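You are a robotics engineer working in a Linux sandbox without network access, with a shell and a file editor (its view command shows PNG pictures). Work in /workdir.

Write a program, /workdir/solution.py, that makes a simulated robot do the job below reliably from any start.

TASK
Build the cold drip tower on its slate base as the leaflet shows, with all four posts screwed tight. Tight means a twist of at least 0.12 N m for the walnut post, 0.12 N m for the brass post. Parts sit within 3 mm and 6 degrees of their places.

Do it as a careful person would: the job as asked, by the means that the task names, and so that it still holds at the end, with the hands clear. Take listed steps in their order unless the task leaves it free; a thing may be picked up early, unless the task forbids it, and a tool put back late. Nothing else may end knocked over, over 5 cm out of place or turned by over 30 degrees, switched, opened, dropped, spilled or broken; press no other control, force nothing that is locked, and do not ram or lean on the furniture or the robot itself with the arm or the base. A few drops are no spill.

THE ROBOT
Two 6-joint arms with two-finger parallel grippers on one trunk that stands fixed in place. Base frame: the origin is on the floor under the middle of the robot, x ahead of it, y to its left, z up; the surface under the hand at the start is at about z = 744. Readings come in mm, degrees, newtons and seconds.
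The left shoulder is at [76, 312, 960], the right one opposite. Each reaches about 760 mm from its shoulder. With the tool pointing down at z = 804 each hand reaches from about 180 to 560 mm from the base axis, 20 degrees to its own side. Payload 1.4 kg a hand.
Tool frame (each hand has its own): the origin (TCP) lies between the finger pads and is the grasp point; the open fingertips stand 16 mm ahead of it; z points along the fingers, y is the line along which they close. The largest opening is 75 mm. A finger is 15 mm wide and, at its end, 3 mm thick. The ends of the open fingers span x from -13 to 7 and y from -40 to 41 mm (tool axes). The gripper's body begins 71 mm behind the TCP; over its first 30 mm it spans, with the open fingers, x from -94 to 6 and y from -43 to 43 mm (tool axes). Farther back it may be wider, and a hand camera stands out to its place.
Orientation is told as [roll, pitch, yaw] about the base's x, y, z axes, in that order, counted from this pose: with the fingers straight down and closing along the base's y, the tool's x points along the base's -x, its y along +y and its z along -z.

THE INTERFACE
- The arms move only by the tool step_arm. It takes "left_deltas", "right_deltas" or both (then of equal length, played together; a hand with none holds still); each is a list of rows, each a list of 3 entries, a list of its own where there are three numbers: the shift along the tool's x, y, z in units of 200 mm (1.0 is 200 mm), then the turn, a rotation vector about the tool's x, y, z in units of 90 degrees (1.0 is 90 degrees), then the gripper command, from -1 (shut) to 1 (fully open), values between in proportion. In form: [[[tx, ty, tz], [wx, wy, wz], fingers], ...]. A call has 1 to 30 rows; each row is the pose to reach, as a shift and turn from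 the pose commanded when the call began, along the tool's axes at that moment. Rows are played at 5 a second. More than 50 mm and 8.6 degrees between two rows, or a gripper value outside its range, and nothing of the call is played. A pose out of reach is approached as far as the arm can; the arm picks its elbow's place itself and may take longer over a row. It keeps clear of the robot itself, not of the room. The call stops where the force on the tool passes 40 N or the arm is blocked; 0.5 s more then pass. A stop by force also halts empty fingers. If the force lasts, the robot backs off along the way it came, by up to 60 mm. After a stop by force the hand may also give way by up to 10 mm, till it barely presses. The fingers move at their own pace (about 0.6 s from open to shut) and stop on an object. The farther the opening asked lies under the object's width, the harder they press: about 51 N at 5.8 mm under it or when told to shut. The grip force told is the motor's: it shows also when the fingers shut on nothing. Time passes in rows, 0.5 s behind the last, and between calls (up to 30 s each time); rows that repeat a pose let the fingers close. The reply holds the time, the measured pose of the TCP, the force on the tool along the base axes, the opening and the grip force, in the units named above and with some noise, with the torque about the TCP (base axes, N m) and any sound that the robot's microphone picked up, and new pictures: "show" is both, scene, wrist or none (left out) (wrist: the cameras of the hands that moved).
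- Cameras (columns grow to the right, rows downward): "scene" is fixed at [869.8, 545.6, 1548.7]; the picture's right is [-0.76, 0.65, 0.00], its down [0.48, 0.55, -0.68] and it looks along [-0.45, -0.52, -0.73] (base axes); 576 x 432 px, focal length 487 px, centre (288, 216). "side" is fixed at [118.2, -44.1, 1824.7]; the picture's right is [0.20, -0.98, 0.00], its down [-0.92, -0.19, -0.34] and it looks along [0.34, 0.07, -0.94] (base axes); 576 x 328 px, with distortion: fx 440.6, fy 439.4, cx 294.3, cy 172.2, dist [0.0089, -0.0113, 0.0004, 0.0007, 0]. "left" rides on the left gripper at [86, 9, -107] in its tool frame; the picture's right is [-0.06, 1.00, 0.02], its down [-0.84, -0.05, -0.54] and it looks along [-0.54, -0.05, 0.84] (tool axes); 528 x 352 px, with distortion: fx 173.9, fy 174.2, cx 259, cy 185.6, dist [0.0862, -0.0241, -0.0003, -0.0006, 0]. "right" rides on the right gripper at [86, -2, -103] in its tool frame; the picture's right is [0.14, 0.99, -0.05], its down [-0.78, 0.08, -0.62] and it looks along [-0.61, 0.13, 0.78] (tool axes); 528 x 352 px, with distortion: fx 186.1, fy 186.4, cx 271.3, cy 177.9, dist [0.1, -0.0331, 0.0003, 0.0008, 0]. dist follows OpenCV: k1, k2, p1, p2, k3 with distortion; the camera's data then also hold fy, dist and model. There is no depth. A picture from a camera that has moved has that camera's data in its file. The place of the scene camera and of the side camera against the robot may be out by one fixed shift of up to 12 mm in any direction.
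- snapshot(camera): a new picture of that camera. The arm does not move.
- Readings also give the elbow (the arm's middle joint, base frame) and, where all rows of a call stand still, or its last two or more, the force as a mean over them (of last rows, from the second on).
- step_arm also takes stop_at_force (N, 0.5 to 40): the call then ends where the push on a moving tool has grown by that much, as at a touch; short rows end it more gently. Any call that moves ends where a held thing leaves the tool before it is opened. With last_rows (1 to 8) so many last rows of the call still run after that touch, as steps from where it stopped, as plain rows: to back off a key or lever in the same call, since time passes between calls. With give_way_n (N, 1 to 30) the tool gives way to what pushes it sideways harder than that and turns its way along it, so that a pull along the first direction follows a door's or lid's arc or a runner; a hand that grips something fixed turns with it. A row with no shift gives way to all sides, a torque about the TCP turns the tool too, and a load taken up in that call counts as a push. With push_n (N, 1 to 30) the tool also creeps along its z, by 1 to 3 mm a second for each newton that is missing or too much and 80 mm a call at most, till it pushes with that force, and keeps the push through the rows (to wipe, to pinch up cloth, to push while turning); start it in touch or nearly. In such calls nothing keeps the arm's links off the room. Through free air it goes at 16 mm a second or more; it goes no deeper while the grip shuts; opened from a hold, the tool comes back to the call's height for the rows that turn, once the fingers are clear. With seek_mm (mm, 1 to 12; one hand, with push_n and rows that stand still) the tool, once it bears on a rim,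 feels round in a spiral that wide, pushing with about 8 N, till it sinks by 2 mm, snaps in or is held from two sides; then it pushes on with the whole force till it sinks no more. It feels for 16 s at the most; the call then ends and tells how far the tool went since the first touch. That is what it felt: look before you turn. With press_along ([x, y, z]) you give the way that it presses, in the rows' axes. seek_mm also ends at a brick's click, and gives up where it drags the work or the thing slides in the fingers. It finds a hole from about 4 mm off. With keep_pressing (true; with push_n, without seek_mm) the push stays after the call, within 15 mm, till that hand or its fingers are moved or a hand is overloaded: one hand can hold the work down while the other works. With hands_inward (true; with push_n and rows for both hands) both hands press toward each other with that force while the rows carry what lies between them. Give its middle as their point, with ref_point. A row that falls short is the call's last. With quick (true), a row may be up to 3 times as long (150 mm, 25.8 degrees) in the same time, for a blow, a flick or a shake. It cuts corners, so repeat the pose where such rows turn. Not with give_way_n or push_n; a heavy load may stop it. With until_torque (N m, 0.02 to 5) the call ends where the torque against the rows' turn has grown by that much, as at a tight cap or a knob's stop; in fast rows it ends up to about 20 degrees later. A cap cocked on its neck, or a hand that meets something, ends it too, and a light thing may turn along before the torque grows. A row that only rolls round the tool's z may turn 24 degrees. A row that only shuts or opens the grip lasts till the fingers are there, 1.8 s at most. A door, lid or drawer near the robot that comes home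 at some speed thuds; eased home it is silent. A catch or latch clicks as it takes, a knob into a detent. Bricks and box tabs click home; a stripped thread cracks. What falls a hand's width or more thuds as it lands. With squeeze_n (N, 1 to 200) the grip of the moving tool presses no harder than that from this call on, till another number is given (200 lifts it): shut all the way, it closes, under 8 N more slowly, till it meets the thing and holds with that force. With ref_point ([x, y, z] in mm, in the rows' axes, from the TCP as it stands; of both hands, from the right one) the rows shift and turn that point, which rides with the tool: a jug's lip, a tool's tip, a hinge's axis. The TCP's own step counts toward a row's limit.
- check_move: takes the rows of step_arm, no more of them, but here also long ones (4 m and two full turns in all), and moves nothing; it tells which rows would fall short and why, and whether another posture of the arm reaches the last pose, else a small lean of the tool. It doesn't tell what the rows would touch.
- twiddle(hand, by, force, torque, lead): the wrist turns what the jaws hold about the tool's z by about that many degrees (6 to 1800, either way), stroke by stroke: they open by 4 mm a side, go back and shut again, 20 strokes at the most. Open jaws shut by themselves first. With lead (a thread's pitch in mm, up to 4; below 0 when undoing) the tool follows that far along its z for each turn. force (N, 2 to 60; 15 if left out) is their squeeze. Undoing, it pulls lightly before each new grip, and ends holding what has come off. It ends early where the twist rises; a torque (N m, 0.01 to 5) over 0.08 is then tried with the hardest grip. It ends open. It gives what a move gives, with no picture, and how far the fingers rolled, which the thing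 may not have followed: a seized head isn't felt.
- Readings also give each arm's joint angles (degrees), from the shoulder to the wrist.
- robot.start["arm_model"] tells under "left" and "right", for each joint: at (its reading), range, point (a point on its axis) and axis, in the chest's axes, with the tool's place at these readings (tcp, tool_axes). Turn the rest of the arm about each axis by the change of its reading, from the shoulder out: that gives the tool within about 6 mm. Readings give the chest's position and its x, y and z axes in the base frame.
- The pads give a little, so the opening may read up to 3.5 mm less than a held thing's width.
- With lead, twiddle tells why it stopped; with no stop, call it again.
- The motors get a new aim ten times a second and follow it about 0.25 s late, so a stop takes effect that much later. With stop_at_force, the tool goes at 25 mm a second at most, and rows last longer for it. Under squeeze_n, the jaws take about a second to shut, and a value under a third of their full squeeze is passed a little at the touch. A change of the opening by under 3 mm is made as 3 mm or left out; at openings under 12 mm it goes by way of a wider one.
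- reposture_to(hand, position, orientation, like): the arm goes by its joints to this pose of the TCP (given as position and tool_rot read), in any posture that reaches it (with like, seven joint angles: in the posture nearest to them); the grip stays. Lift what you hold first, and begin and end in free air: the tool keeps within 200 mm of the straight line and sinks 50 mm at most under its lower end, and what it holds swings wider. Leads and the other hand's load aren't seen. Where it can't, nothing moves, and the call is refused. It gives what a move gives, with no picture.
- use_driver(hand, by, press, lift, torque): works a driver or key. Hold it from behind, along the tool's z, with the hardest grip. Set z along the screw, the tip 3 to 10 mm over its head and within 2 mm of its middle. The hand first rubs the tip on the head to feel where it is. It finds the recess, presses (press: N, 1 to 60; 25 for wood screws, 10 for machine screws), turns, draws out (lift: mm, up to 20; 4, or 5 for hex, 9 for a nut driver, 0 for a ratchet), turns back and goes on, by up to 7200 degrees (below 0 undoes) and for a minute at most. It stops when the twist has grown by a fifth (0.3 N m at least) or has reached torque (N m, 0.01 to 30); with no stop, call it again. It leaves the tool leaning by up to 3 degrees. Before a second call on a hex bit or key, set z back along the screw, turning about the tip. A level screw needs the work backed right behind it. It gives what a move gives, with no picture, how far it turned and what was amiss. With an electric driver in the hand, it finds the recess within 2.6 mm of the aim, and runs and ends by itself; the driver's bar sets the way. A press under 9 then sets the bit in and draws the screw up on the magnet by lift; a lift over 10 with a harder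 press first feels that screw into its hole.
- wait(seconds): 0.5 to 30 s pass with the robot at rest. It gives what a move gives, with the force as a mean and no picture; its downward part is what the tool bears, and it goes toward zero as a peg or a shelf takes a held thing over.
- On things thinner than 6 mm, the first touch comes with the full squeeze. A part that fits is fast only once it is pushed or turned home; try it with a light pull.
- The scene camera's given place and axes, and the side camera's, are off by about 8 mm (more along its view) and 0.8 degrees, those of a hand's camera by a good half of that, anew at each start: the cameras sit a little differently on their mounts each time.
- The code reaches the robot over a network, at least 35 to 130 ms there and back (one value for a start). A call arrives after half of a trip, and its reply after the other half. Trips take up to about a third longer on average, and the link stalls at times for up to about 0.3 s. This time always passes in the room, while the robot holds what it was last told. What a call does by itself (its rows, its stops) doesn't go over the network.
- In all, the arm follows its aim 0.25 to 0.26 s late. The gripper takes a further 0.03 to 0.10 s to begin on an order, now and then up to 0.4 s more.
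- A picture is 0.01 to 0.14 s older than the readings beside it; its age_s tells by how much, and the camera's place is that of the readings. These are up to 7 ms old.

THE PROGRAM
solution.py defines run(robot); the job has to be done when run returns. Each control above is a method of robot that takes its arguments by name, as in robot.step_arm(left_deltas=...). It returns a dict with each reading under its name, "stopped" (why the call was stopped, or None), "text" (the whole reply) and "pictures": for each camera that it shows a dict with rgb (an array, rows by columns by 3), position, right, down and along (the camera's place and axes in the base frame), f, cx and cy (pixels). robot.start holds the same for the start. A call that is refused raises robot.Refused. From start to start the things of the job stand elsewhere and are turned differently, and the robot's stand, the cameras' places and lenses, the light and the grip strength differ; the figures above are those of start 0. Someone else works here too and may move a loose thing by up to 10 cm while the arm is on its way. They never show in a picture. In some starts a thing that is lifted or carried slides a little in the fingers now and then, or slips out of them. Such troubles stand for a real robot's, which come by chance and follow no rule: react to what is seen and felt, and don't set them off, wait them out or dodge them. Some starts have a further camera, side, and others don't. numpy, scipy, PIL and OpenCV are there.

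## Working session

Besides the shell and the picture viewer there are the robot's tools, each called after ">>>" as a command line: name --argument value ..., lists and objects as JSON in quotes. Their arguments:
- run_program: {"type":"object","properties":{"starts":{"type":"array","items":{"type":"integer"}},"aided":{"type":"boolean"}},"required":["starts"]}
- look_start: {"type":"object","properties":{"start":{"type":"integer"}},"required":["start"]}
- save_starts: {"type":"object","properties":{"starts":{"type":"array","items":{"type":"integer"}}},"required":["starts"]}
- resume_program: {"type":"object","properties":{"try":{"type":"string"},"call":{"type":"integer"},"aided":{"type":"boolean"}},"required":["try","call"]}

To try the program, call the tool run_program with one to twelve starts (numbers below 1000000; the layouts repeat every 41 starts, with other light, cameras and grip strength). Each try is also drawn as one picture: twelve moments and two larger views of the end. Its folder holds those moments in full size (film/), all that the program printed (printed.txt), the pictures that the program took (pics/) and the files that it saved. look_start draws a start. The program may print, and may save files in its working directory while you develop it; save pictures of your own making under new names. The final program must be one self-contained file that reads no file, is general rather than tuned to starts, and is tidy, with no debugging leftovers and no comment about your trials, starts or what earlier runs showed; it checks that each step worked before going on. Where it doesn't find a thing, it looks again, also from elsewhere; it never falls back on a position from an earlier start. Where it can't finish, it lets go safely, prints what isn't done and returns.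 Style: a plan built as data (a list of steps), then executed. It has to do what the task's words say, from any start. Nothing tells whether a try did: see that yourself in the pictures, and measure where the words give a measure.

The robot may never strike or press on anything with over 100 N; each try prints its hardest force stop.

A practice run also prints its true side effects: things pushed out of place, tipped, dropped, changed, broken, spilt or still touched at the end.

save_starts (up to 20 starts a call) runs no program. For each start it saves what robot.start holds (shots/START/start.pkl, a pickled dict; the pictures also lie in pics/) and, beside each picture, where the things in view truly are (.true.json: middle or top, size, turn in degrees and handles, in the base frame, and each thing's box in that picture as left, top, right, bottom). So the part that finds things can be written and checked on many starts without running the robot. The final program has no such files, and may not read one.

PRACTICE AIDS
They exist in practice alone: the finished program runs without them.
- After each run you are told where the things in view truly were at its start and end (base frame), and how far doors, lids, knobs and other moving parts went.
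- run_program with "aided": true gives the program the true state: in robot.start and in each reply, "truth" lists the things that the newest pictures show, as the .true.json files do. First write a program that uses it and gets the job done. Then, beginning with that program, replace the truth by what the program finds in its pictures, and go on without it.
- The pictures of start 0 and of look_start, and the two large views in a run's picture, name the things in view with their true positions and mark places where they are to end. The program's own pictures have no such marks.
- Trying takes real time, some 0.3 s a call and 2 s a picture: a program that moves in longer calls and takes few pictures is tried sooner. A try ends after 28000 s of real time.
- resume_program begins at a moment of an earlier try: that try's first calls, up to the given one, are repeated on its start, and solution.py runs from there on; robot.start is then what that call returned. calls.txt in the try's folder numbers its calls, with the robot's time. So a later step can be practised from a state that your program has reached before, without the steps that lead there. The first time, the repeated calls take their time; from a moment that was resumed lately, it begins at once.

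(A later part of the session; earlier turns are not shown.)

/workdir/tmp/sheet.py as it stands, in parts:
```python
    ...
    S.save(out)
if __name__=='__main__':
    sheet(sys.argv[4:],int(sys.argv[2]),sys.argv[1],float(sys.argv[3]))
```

View /workdir/tmp/a.png

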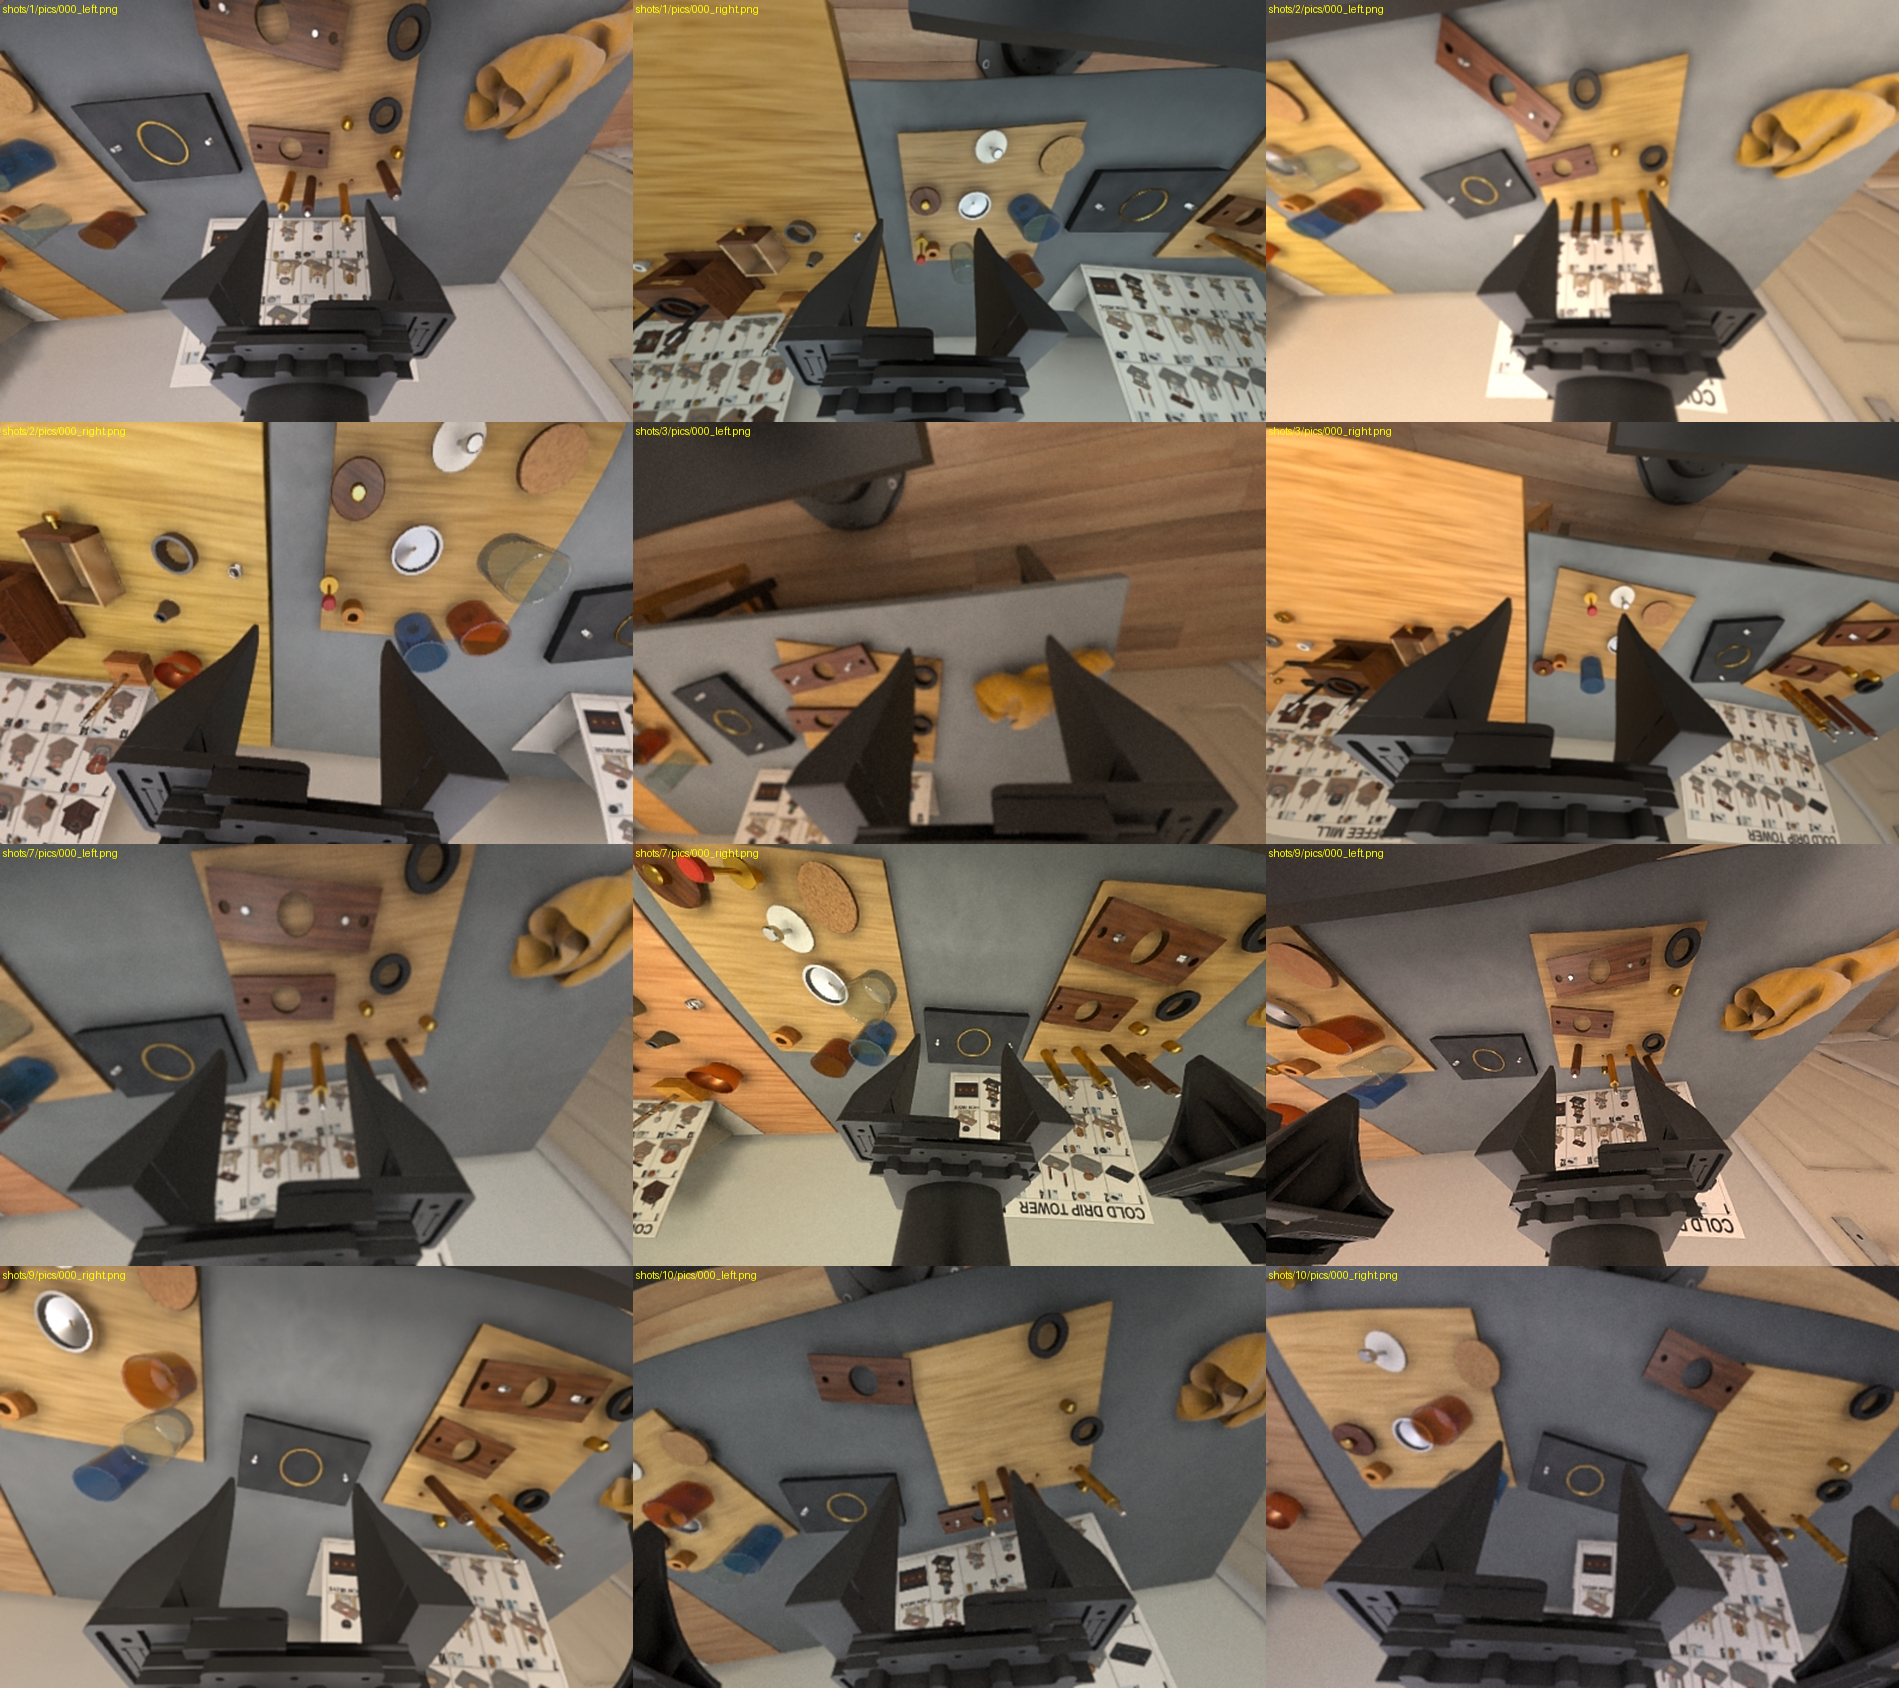

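```bash
mkdir -p /workdir/dev && cd /workdir && cat > dev/xlib.py <<'E'
import pickle, time
import numpy as np, cv2
from scipy.spatial.transform import Rotation as Ro
np.set_printoptions(precision=2, suppress=True, linewidth=200)
R0 = np.diag([-1., 1., -1.])
SIDE = {'left': 1, 'right': -1}
def rot(v): return cv2.Rodrigues(np.asarray(v, float))[0]
def rvec(R): return Ro.from_matrix(R).as_rotvec()
def Rz(a): return rot([0, 0, np.radians(a)])
def Ry(a): return rot([0, np.radians(a), 0])
def Rx(a): return rot([np.radians(a), 0, 0])
def tool_R(az, tilt, side=0): return Rz(az) @ Ry(-tilt) @ Rx(side) @ R0
def read_R(rpy): return Ro.from_euler('xyz', rpy, degrees=True).as_matrix() @ R0
RT = np.array([[0, 0, 1.], [0, 1, 0], [-1, 0, 0]])
def own(h, q):
    s = SIDE[h]
    return np.array([-s * q[0], q[1], q[3] - 90, q[4], s * (q[5] - 90), -s * q[6]])
def fk(h, a, full=False):
    p = np.array([60., 300 * SIDE[h], 960]); P = []; A = []
    R = np.eye(3)
    for k, (ax, off) in enumerate([(2, (20, 0, 0)), (1, (0, 0, 264)), (1, (245, 0, 60)), (1, (74, 0, 0)), (2, (0, 0, 0)), (0, (166.25, 0, -44))]):
        P.append(p); A.append(R[:, ax])
        R = R @ rot(np.eye(3)[ax] * np.radians(a[k])); p = p + R @ off
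    return (p, R @ RT, np.array(P), np.array(A)) if full else (p, R @ RT)
LO = np.array([-140, -88, -76, -88, -88, -118.]); HI = np.array([140, 118, 85, 88, 88, 118.])
def ik(h, p, R):
    W = p - R @ [44, 0, 166.25] - [60, 300 * SIDE[h], 960]
    a1 = np.arctan2(W[1], W[0]); r = np.hypot(W[0], W[1]) - 20
    M = rot([0, 0, -a1]) @ R @ RT.T
    a5 = np.arcsin(M[1, 0]); t = np.arctan2(-M[2, 0], M[0, 0]); a6 = np.arctan2(-M[1, 2], M[1, 1])
    x = r - 74 * np.cos(t); z = W[2] + 74 * np.sin(t)
    L = np.hypot(245, 60); d = np.hypot(x, z)
    c = (d * d - 264 ** 2 - L * L) / (2 * 264 * L)
    if abs(c) > 1: return None
    b = np.arccos(c); a2 = np.arctan2(x, z) - np.arctan2(L * np.sin(b), 264 + L * np.cos(b))
    a3 = b - np.arctan2(245, 60)
    a = np.degrees([a1, a2, a3, t - a2 - a3, a5, a6])
    return a if np.all(a >= LO) and np.all(a <= HI) else None
class X:
    def __init__(s, robot):
        s.r = robot; s.last = robot.start; s.log = []
        s.cmd = {h: s.pose(h) for h in SIDE}
        s.g = {h: robot.start[h + '_gripper_width'] / 37.5 - 1 if robot.start[h + '_finger_force'] < 2 else -1 for h in SIDE}
        s.rec('start', robot.start)
    def pose(s, h): return np.array(s.last[h + '_position']), read_R(s.last[h + '_tool_rot'])
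    def rec(s, tag, o):
        if 'left_position' in o: s.last = o
        s.log.append(dict(tag=tag, o=o, st={k: v for k, v in s.last.items() if k not in ('pictures', 'truth', 'text')}, cmd=dict(s.cmd)))
        return o
    def rows(s, h, poses, g):
        p0, R0_ = s.cmd[h]
        return [[(R0_.T @ (p - p0) / 200).tolist(), (rvec(R0_.T @ R) / (np.pi / 2)).tolist(), float(g)] for p, R in poses]
    def path(s, h, poses, g=None, tag='', **kw):
        if g is not None: s.g[h] = g
        for i in range(0, len(poses), 30):
            ch = poses[i:i + 30]
            o = s.r.step_arm(**{h + '_deltas': s.rows(h, ch, s.g[h])}, **kw)
            s.cmd[h] = ch[-1]
            s.rec(tag, o)
            if o['stopped']:
                print('STOPPED', tag, o['stopped']); s.cmd[h] = s.pose(h); break
        return o
    def go(s, h, p, R=None, g=None, step=30, hold=0, tag='', **kw):
        p0, R0_ = s.cmd[h]; p = np.array(p, float); R = R0_ if R is None else R
        if ik(h, p, R) is None: print('NO IK', h, p, tag)
        v = rvec(R0_.T @ R)
        n = int(max(1, np.ceil(np.linalg.norm(p - p0) / step), np.ceil(np.degrees(np.linalg.norm(v)) / 8)))
        return s.path(h, [(p0 + (p - p0) * k / n, R0_ @ rot(v * k / n)) for k in range(1, n + 1)] + [(p, R)] * hold, g, tag, **kw)
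    def snap(s, cam, tag=''):
        return s.rec(tag, s.r.snapshot(camera=cam))
    def show(s, h, tag=''):
        p, R = s.pose(h); o = s.last
        print(tag, h, 't', o['time'], 'p', p, 'err', p - s.cmd[h][0], 'rerr', np.degrees(rvec(R @ s.cmd[h][1].T)), 'F', o[h + '_ft_force'], 'T', o[h + '_torque'], 'w', o[h + '_gripper_width'], o[h + '_finger_force'])
    def save(s):
        pickle.dump(s.log, open('log.pkl', 'wb'))
E
cat > dev/e1.py <<'E'
def run(robot):
    x = X(robot)
    t=time.time()
    o = x.snap('left'); print(o.keys(), o['text'], time.time()-t)
    for p, az, tilt in [((400, 250, 1000), 0, 0), ((400,250,1000),0,30), ((560, 270, 1000), 0, 30), ((660, 290, 980), 0, 40), ((660, 180, 980), -10, 45), ((650, 70, 980), -15, 50), ((640, 70, 915), -15, 35), ((650, 180, 915), -10, 30), ((650, 290, 915), 0, 30), ((560, 270, 1000), 0, 30),((330, 250, 950), 0, -10),((330, 250, 900), 0, -10),((330, 100, 880), -30, -10),((400, 0, 860), -40, 10),((330, 250, 950), 0, 0)]:
        t=time.time()
        o = x.go('left', p, tool_R(az, tilt)); x.show('left')
        t1=time.time()
        x.snap('left'); print(t1-t,time.time()-t1, own('left',o['left_joint angles']), ik('left',*x.cmd['left']))
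    print(o['text'])
    for p, az, tilt in [((350, -350, 950), 0, 0),((400, -350, 900), 0, 0),((480, -350, 890), 0, 20),((500, -350, 890), 0, 40),((560, -400, 880), -10, 35),((480,-250,890),20,30),((450,-100,860),30,20),((350, -350, 950), 0, 0)]:
        o = x.go('right', p, tool_R(az, tilt)); x.show('right')
        x.snap('right')
    x.save()
E
cat dev/xlib.py dev/e1.py > solution.py
python3 - <<'E'
import sys; sys.path.insert(0,'dev')
from xlib import *
d=pickle.load(open('shots/0/start.pkl','rb'))
for h in SIDE:
    a=own(h,d[h+'_joint angles']); p,R=fk(h,a); print(p,d[h+'_position'],a,ik(h,p,R), rvec(R.T@read_R(d[h+'_tool_rot'])))
c=d['pictures']['side']; c2=d['pictures']['scene']
def ray(c,u,v): return c['along']+c['right']*(u-c['cx'])/c['f']+c['down']*(v-c['cy'])/c['f']
for u,v in[(190,96),(340,127)]:
    r=ray(c,u,v); print(c['position']+r*(744-c['position'][2])/r[2])
r1=ray(c,1095/3,55/3); r2=ray(c2,182/3,648/3)
t=np.linalg.lstsq(np.c_[r1,-r2],c2['position']-c['position'])[0]; print(c['position']+t[0]*r1,c2['position']+t[1]*r2)
for p, az, tilt in [((400, 250, 1000), 0, 0), ((400,250,1000),0,30), ((560, 270, 1000), 0, 30), ((660, 290, 980), 0, 40), ((660, 180, 980), -10, 45), ((650, 70, 980), -15, 50), ((640, 70, 915), -15, 35), ((650, 180, 915), -10, 30), ((650, 290, 915), 0, 30), ((560, 270, 1000), 0, 30),((330, 250, 950), 0, -10),((330, 250, 900), 0, -10),((330, 100, 880), -30, -10),((400, 0, 860), -40, 10),((330, 250, 950), 0, 0)]: print(ik('left',np.array(p),tool_R(az,tilt)))
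E
```

```text
[253.17 474.84 962.69] [253.1, 474.8, 962.6] [36.1  5.4 13.  71.9  0.7 35.3] [36.1  5.4 13.  71.9  0.7 35.3] [-0.  0. -0.]
[ 270.94 -450.29 1013.  ] [270.9, -450.6, 1013.3] [-30.2   5.9   1.   83.4  -0.8 -29.2] [-30.2   5.9   1.   83.4  -0.8 -29.2] [ 0. -0. -0.]
[670.01 366.25 744.  ]
[659.71 -59.58 744.  ]
[ 805.5   -65.94 1010.48] [ 802.57  -63.36 1007.94]
[ -7.42  26.79 -23.2   86.42   0.    -7.42]
[-9.62 -2.08 14.37 48.06  4.79 -8.35]
[ -3.77  35.37 -34.16  58.85   1.89  -3.27]
[ -1.09  58.97 -67.63  58.67   0.7   -0.83]
[-11.53  51.87 -51.4   44.54   1.08  -1.08]
[-22.46  53.11 -50.75  37.89   5.71  -4.81]
None
None
None
[ -3.77  35.37 -34.16  58.85   1.89  -3.27]
[-8.31 19.49  1.07 79.33 -1.44 -8.19]
[-8.31 21.81  9.52 68.57 -1.44 -8.19]
[-35.38  36.36  -7.99  71.59  -0.93  -5.29]
[-41.38  44.93 -21.43  56.5    0.24  -1.36]
[-9.05 10.35 10.11 69.53  0.   -9.05]
```

```bash
cd /workdir && sed -i 's/((640, 70, 915), -15, 35), ((650, 180, 915), -10, 30), ((650, 290, 915), 0, 30)/((660, 50, 925), -18, 45), ((690, 180, 925), -10, 45), ((700, 290, 925), 0, 45)/' dev/e1.py && cat dev/xlib.py dev/e1.py > solution.py
```

```text
(no output)
```

>>> run_program --starts '[82]' --aided true

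```text
start 82: the program ran to its end; ended at 41 s after 47 calls; force stops 0; side effects: none; picture: runs/004_start82/film.png
truly, at the start (base frame, mm): slate tower base middle [502.0, -83.0, 760.0], turned -179.0 degrees; cork coaster middle [331.0, -250.0, 759.0], turned -11.0 degrees; glass server middle [572.0, -256.0, 792.0], turned 155.0 degrees; long deck middle [316.0, -18.0, 763.0], turned 77.0 degrees; short deck middle [439.0, 142.0, 761.0], turned -103.0 degrees; black seat ring middle [318.0, 261.0, 763.0], turned -67.0 degrees; brass finial middle [589.0, 330.0, 754.0], turned 95.0 degrees; black seat ring middle [475.0, 298.0, 763.0], turned 105.0 degrees; brass finial middle [464.0, 250.0, 768.0], turned -123.0 degrees; amber grounds glass middle [424.0, -256.0, 790.0], turned 109.0 degrees; white filter middle [339.0, -333.0, 776.0], turned -89.0 degrees; drip spreader middle [465.0, -327.0, 763.0], turned -97.0 degrees; blue water glass middle [540.0, -332.0, 797.0], turned 148.0 degrees; drip nozzle middle [579.0, -416.0, 796.0], turned -89.0 degrees; walnut cover middle [438.0, -460.0, 768.0], turned -60.0 degrees; walnut post middle [538.0, 152.0, 811.0], turned 96.0 degrees
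truly, at the end (base frame, mm): slate tower base middle [502.0, -83.0, 760.0], turned -179.0 degrees; cork coaster middle [331.0, -250.0, 759.0], turned -11.0 degrees; glass server middle [572.0, -256.0, 792.0], turned 155.0 degrees; long deck middle [316.0, -18.0, 763.0], turned 77.0 degrees; short deck middle [439.0, 142.0, 761.0], turned -103.0 degrees; black seat ring middle [318.0, 261.0, 763.0], turned -67.0 degrees; brass finial middle [589.0, 330.0, 754.0], turned 95.0 degrees; black seat ring middle [475.0, 298.0, 763.0], turned 105.0 degrees; brass finial middle [464.0, 250.0, 768.0], turned -123.0 degrees; amber grounds glass middle [424.0, -256.0, 790.0], turned 109.0 degrees; white filter middle [339.0, -333.0, 776.0], turned -89.0 degrees; drip spreader middle [465.0, -327.0, 763.0], turned -97.0 degrees; blue water glass middle [540.0, -332.0, 797.0], turned 148.0 degrees; drip nozzle middle [579.0, -416.0, 796.0], turned -89.0 degrees; walnut cover middle [438.0, -460.0, 768.0], turned -60.0 degrees; walnut post middle [538.0, 152.0, 811.0], turned 96.0 degrees
-6.7, 4.6, -1.1] T [0.04, -0.12, 0.05] w 74.9 0.1
1.1082732677459717 0.6621661186218262 [-35.3  34.9  -6.3  70.2  -1.2  -6.4] [-35.38  36.36  -7.99  71.59  -0.93  -5.29]
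 left t 24.2 p [393.    4.8 865.7] err [-7.   4.8  5.7] rerr [-0.14  1.54  1.22] F [-7.2, 5.7, -1.3] T [0.02, 0.1, 0.07] w 74.9 0.0
0.9790725708007812 0.5076634883880615 [-41.1  43.7 -20.5  58.   -0.7  -2.4] [-41.38  44.93 -21.43  56.5    0.24  -1.36]
 left t 26.9 p [339.1 248.4 947.4] err [ 9.1 -1.6 -2.6] rerr [-0.1 -0.8 -0.3] F [5.5, -0.6, 1.5] T [-0.07, -0.05, -0.04] w 74.9 0.0
1.724733829498291 0.4693417549133301 [-9.1 11.6  9.  68.5  0.  -8.9] [-9.05 10.35 10.11 69.53  0.   -9.05]
time: 26.9
left_position: [339.1, 248.4, 947.4]
left_tool_rot: [-0.1, -0.8, -0.3]
left_ft_force: [5.5, -0.6, 1.5]
left_torque: [-0.07, -0.05, -0.04]
left_gripper_width: 74.9
left_finger_force: 0.0
left_joint angles: [9.1, 11.6, 0.0, 99.0, 68.5, 90.0, 8.9]
left_elbow: [132.0, 288.1, 1218.8]
right_position: [270.9, -448.7, 1002.8]
right_tool_rot: [-0.1, 0.5, -0.9]
right_ft_force: [1.0, 1.2, 0.1]
right_torque: [0.0, -0.01, -0.01]
right_gripper_width: 74.9
right_finger_force: 0.1
right_joint angles: [-30.1, 5.6, 0.0, 93.6, 81.2, 90.4, -29.2]
right_elbow: [100.0, -322.9, 1223.0]
left joints allow a turn about the tool's z of: [130.0, -110.0]
chest position: [-0.1, -0.1, 960.0]
chest axes: [[1.0, 0.0, 0.0], [0.0, 1.0, 0.0], [0.0, 0.0, 1.0]]
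 right t 28.6 p [ 341.8 -350.1  951.1] err [-8.2 -0.1  1.1] rerr [0.18 1.4  1.3 ] F [-4.7, 1.8, -1.5] T [-0.04, 0.08, 0.08] w 74.9 0.1
 right t 29.9 p [ 392.  -351.8  902.3] err [-8.  -1.8  2.3] rerr [0.19 1.   0.6 ] F [-6.0, -0.3, -1.9] T [-0.01, 0.07, 0.08] w 74.9 0.1
 right t 31.2 p [ 474.3 -355.9  895. ] err [-5.7 -5.9  5. ] rerr [-0.95  1.3   0.07] F [3.1, -2.3, 1.8] T [-0.09, 0.11, 0.04] w 74.9 0.1
 right t 32.5 p [ 490.2 -351.9  877.3] err [ -9.8  -1.9 -12.7] rerr [-0.75  4.29  0.45] F [5.5, 0.1, -0.6] T [-0.1, 0.09, 0.05] w 74.9 0.0
 right t 33.8 p [ 564.3 -397.   887.6] err [4.3 3.  7.6] rerr [-0.32 -2.48  1.76] F [-6.6, 1.3, -0.2] T [0.01, -0.1, 0.1] w 74.9 0.0
 right t 35.7 p [ 486.7 -252.5  884. ] err [ 6.7 -2.5 -6. ] rerr [-0.25 -0.09 -1.75] F [6.6, 1.4, -0.5] T [-0.08, -0.06, -0.12] w 74.9 0.0
 right t 37.6 p [451.2 -98.7 864.7] err [1.2 1.3 4.7] rerr [ 1.3  -1.09  1.21] F [-7.0, -3.0, -0.8] T [0.03, -0.09, 0.09] w 74.9 0.1
 right t 40.4 p [ 350.5 -345.2  938. ] err [  0.5   4.8 -12. ] rerr [ 0.81  0.99 -0.91] F [-0.2, -0.6, -3.2] T [0.09, -0.07, -0.1] w 74.9 0.0
```

```bash
cd /workdir && ls runs/004_start82 runs/004_start82/pics | head -40; head -c 1500 runs/004_start82/printed.txt; head -5 runs/004_start82/calls.txt | cut -c1-300
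cat > dev/view.py <<'E'
import sys,pickle,numpy as np,cv2
def load(run):
    import glob
    f=glob.glob(f'/workdir/runs/{run}*/**/log.pkl',recursive=True)[0]
    return pickle.load(open(f,'rb'))
def pics(log):
    return [dict(p,cam=c,st=e['st'],tag=e['tag'],truth=e['o'].get('truth'),cmd=e['cmd']) for e in log for c,p in (e['o'].get('pictures') or {}).items()]
def grid(ims,cols,out):
    h=max(i.shape[0] for i in ims);w=max(i.shape[1] for i in ims)
    S=np.zeros((h*((len(ims)+cols-1)//cols),w*cols,3),np.uint8)
    for k,i in enumerate(ims): S[k//cols*h:k//cols*h+i.shape[0],k%cols*w:k%cols*w+i.shape[1]]=i
    cv2.imwrite(out,S[:,:,::-1])
if __name__=='__main__':
    P=pics(load(sys.argv[1])); sc=float(sys.argv[2]); cols=int(sys.argv[3]); crop=[int(v) for v in sys.argv[4].split(',')] if ',' in sys.argv[4] else None
    ims=[]
    for k in sys.argv[5:]:
        p=P[int(k)];im=p['rgb']
        if p['cam'] in('left','right'): im=im[::-1,::-1]
        if crop: im=im[crop[1]:crop[3],crop[0]:crop[2]]
        im=cv2.resize(np.ascontiguousarray(im),None,fx=sc,fy=sc,interpolation=cv2.INTER_CUBIC)
        cv2.putText(im,f"{k} {p['tag']}",(3,14),0,0.5,(255,255,0)); ims.append(im)
    grid(ims,cols,'/workdir/tmp/a.png')
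E
python3 dev/view.py 004 1.2 3 - 8 9 10 11 12 13
```

```text
runs/004_start82:
calls.txt
film
film.png
log.pkl
pics
printed.txt
solution.py

runs/004_start82/pics:
000_left.json
000_left.png
000_right.json
000_right.png
000_scene.json
000_scene.png
000_side.json
000_side.png
001_left.json
001_left.png
003_left.json
003_left.png
005_left.json
005_left.png
008_left.json
008_left.png
010_left.json
010_left.png
012_left.json
012_left.png
014_left.json
014_left.png
017_left.json
017_left.png
019_left.json
019_left.png
021_left.json
021_left.png
024_left.json
024_left.png
dict_keys(['stopped', 'text', 'taken', 'truth', 'pictures']) taken 0.5315213203430176
 left t 2.5 p [400.9 251.3 999.7] err [ 0.9  1.3 -0.3] rerr [-0.52 -1.29 -1.41] F [-6.8, 1.2, -3.5] T [0.03, -0.04, -0.1] w 74.9 0.1
1.5415616035461426 0.47562289237976074 [ -7.2  25.6 -21.5  84.7  -0.3  -5.8] [ -7.42  26.79 -23.2   86.42   0.    -7.42]
 left t 4.0 p [392.2 251.9 996.8] err [-7.8  1.9 -3.2] rerr [-0.07  3.4  -0.65] F [5.4, 0.6, 2.3] T [0.04, 0.06, -0.12] w 74.9 0.0
0.8427700996398926 0.518380880355835 [-9.1 -0.9 13.  51.6  3.7 -7.6] [-9.62 -2.08 14.37 48.06  4.79 -8.35]
 left t 5.9 p [ 562.5  269.2 1005.1] err [ 2.5 -0.8  5.1] rerr [ 0.02 -2.    1.  ] F [-9.1, -1.2, -4.9] T [0.02, -0.03, 0.09] w 74.9 0.0
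1.1701486110687256 0.5712320804595947 [ -4.   33.8 -32.2  56.4   2.6  -4.2] [ -3.77  35.37 -34.16  58.85   1.89  -3.27]
 left t 7.4 p [663.3 289.3 989.9] err [ 3.3 -0.7  9.9] rerr [-0.21 -1.7   0.9 ] F [-6.9, -1.0, -1.3] T [-0.02, -0.06, 0.09] w 74.9 0.1
0.9360086917877197 0.5073330402374268 [ -1.2  58.2 -67.6  57.7   1.2  -1.7] [ -1.09  58.97 -67.63  58.67   0.7   -0.83]
 left t 8.9 p [658.9 182.9 967.3] err [ -1.1   2.9 -12.7] rerr [-0.08  2.14  0.68] F [11.2, -3.0, 3.2] T [0.05, 0.11, 0.08] w 74.9 0.1
0.9549791812896729 0.4936816692352295 [-11.2  53.9 -53.4  46.6   1.   -1.7] [-11.53  51.87 -51.4   44.54   1.08  -1.08]
 left t 10.4 p [644.9  72.5 968.4] err [ -5.1   2.5 -11.6] rerr [ 0.77  2.49 -1.32] F [-6.0, 2.4, -2.6] T [0.07, 0.06, -0.06] w 74.9 0.1
0.86259293556213381 0.1 s snapshot
2 2.5 s step_arm
3 2.6 s snapshot
4 4.0 s step_arm
5 4.1 s snapshot
```

View /workdir/tmp/a.png

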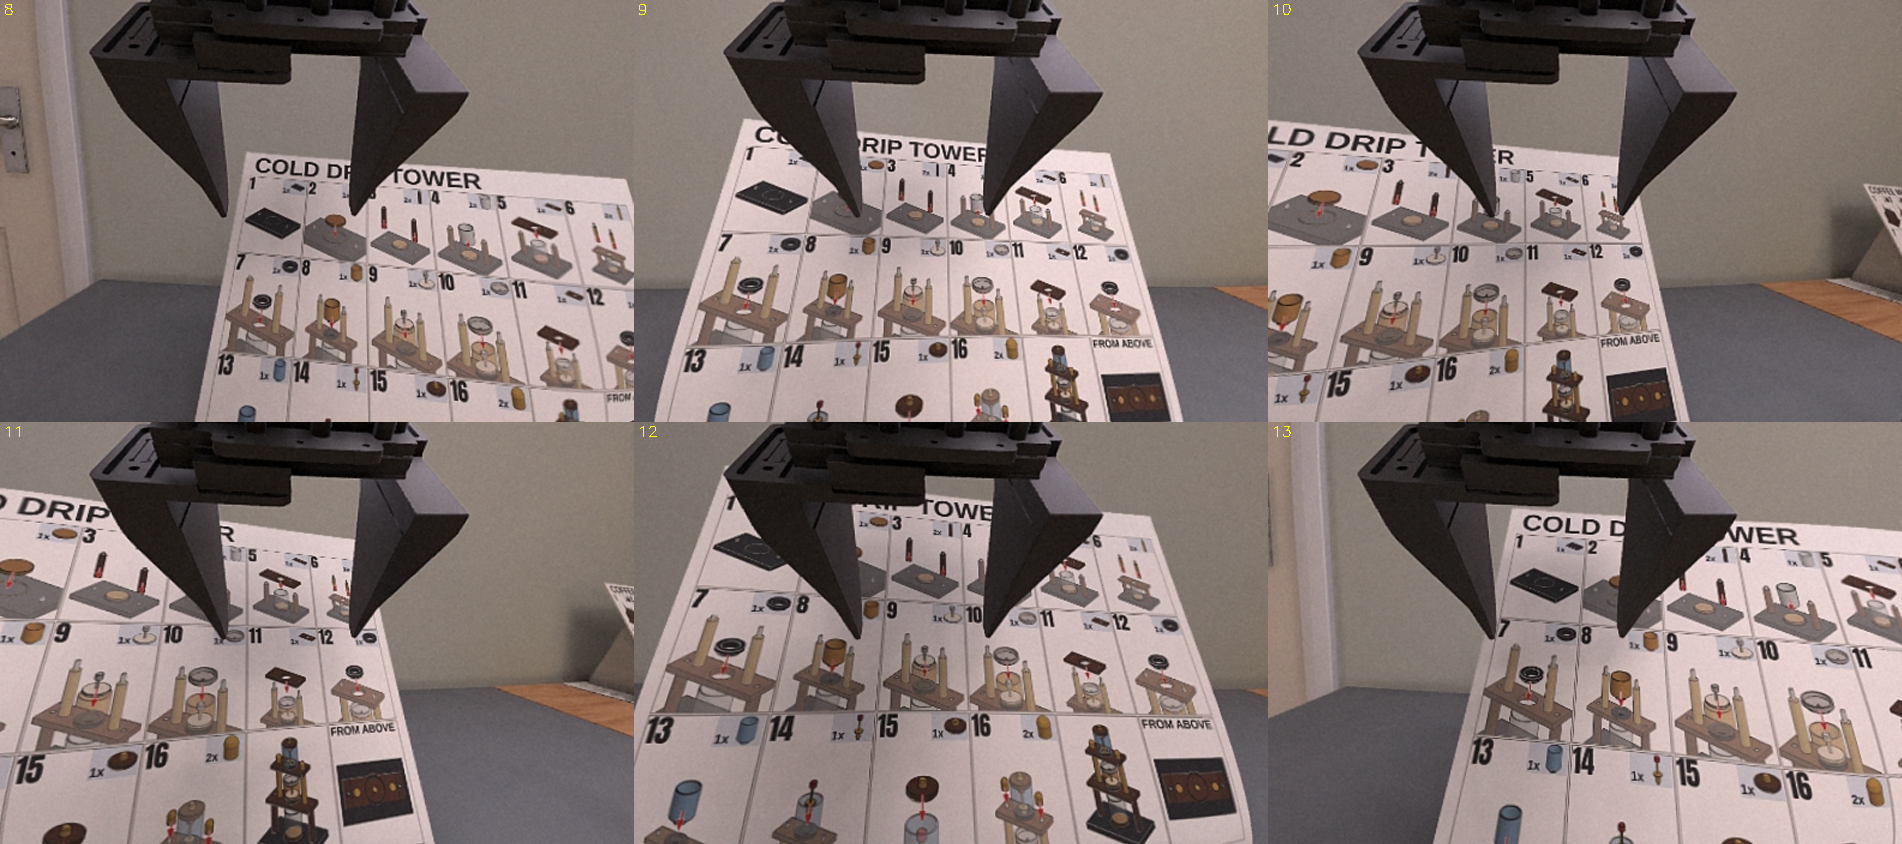

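```bash
cd /workdir && python3 dev/view.py 004 3.5 1 0,60,528,352 12 && cp tmp/a.png tmp/b.png && python3 dev/view.py 004 1.8 2 0,60,528,352 16 18 21 23 25 26
```

```text
(no output)
```

View /workdir/tmp/b.png

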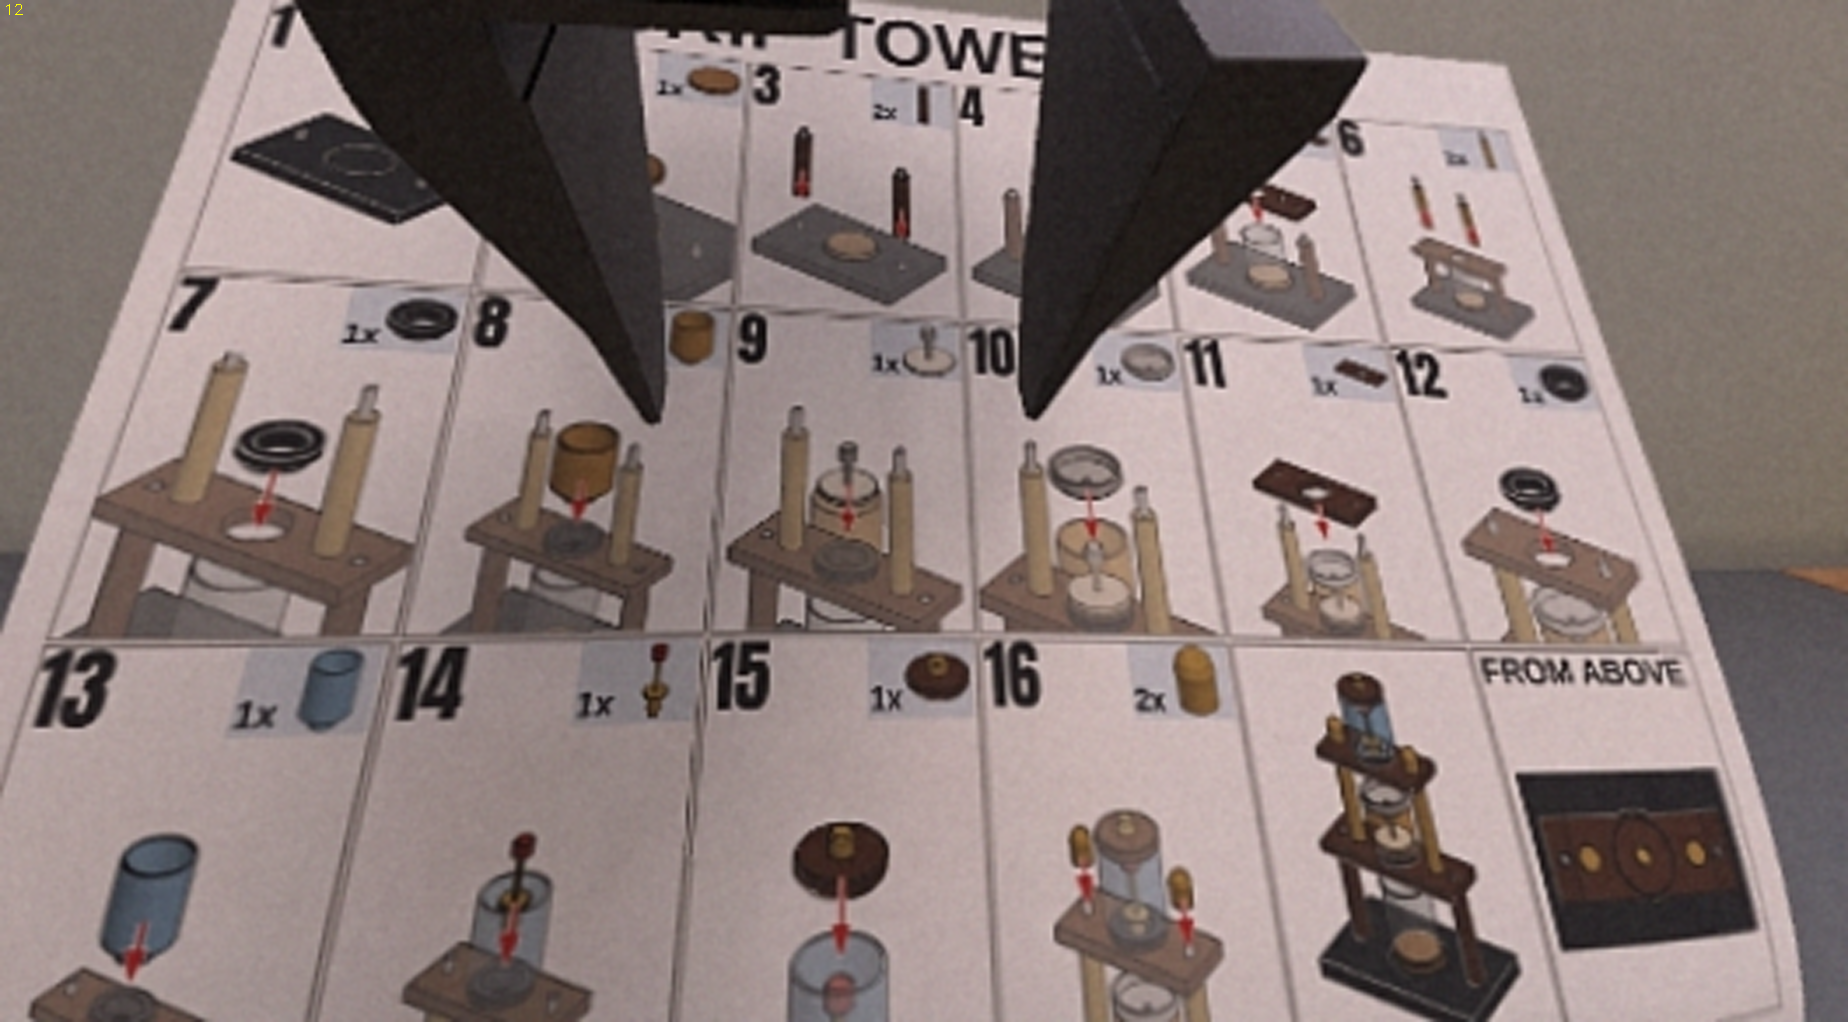

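View /workdir/tmp/a.png

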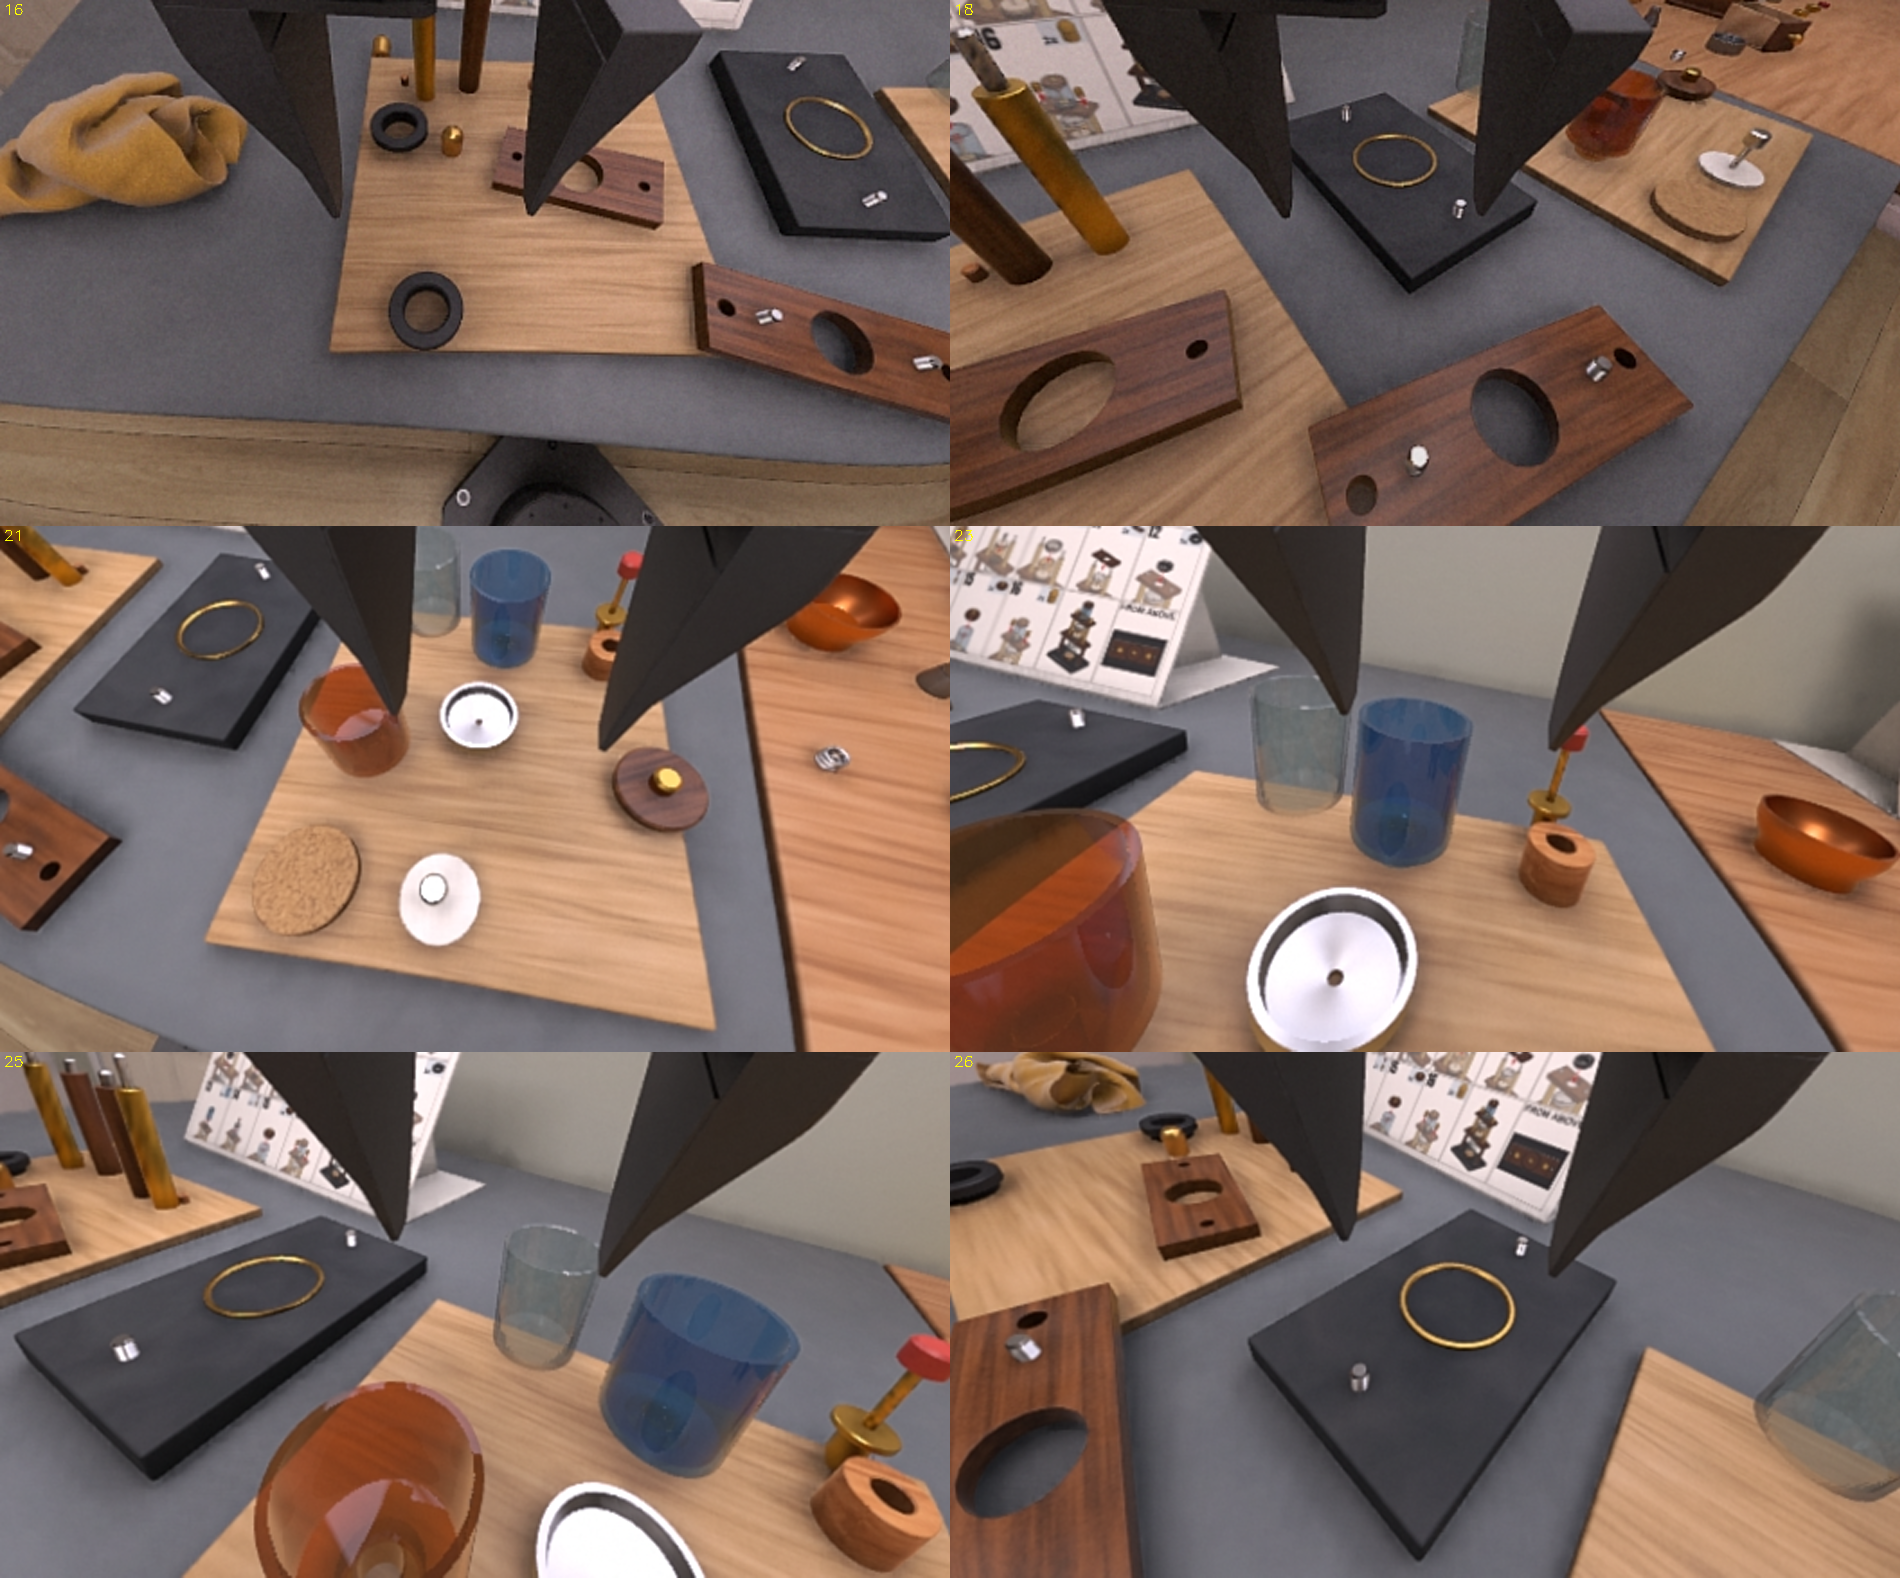

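```bash
cd /workdir && python3 - <<'E'
import sys; sys.path.insert(0,'dev')
from xlib import *; from view import *
L=load('004')
E=[];T=[]
for e in L:
    o=e['o']
    if 'left_position' not in o: continue
    for h in SIDE:
        if f'{h} joints allow' in o['text']:
            a=own(h,o[h+'_joint angles']); c=ik(h,*e['cmd'][h])
            p,R,P,A=fk(h,a,True)
            tau=np.cross(A,(p-P)/1000)@o[h+'_ft_force']+A@o[h+'_torque']
            print(h[0],c-a,tau); E.append(c-a);T.append(tau)
E=np.array(E);T=np.array(T)
for j in range(6):
    k=np.polyfit(np.radians(E[:,j]),T[:,j],1); print(j,k,np.std(T[:,j]-np.polyval(k,np.radians(E[:,j]))))
print(L[2]['o'].keys()); print(L[1]['o']['truth'][:2] if isinstance(L[1]['o']['truth'],list) else L[1]['o']['truth'])
E
```

```text
l [-0.22  1.19 -1.7   1.72  0.3  -1.62] [-0.02  0.83  2.07  1.49  0.11  0.15]
l [-0.52 -1.18  1.37 -3.54  1.09 -0.75] [ 0.34 -0.47 -1.86 -1.32  0.21  0.15]
l [ 0.23  1.57 -1.96  2.45 -0.71  0.93] [-0.79  1.93  3.18  2.45 -0.24 -0.11]
l [ 0.11  0.77 -0.03  0.97 -0.5   0.87] [-0.59  0.49  1.16  1.54 -0.14 -0.12]
l [-0.33 -2.03  2.   -2.06  0.08  0.62] [-0.41 -1.68 -2.8  -2.69 -0.06 -0.09]
l [-0.36 -0.99  0.65 -2.21  1.41 -0.91] [-0.02  1.61  2.06  1.72  0.01  0.1 ]Traceback (most recent call last):
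  File "<stdin>", line 13, in <module>
TypeError: unsupported operand type(s) for -: 'NoneType' and 'float'
```

```bash
cd /workdir && cat > dev/e2.py <<'E'
def run(robot):
    x = X(robot)
    h='left'
    x.go(h,(400,200,950),tool_R(-15,15))
    a0=ik(h,*x.cmd[h])
    def jgo(d,tag,n=1):
        x.path(h,[fk(h,a0+d)]*n,tag=tag)
    for d in list(np.arange(0,5,.5))+list(np.arange(5,-5,-.5))+list(np.arange(-5,0.1,.5)):
        jgo(d*np.array([1,1,-1,1,1,1]),'sweep')
    for k in range(3):
        x.rec('wait',robot.wait(seconds=2))
    for amp in (4,):
      for k in range(3):
        jgo(np.array([1,1,-1,1,1,1])*4*(-1)**k,'jump')
        jgo(0,'back')
        x.path(h,[fk(h,a0+np.array([.5,1.3,-1.3,1.5,1,1])*1.5*(1-i/12)*(-1)**i) for i in range(13)],tag='dither')
    rng=np.random.default_rng(1)
    T={t['name']:t for t in robot.start['truth']}
    for h in SIDE:
        o='right' if h=='left' else 'left'
        x.go(o,(270,450*SIDE[o],1000),tool_R(30*SIDE[o],0))
        n=0
        while n<24:
            p=np.array([rng.uniform(300,600),SIDE[h]*rng.uniform(-100,300),rng.uniform(920,1080)])
            az=np.degrees(np.arctan2(p[1]-300*SIDE[h],p[0]-60))
            R=tool_R(az,rng.uniform(-5,35),rng.uniform(-15,15))@Rz(rng.uniform(-70,70))
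            if ik(h,p,R) is None: continue
            a=ik(h,*x.cmd[h]); b=ik(h,p,R); m=int(np.abs(a-b).max()/3.2)+2
            ps=[fk(h,a+(b-a)*k/m) for k in range(1,m+1)]
            if min(q[0][2] for q in ps)<915: continue
            x.go(h,p,R,hold=1); x.snap(h,'cal'); n+=1
    x.save()
E
cat dev/xlib.py dev/e2.py > solution.py
```

```text
(no output)
```

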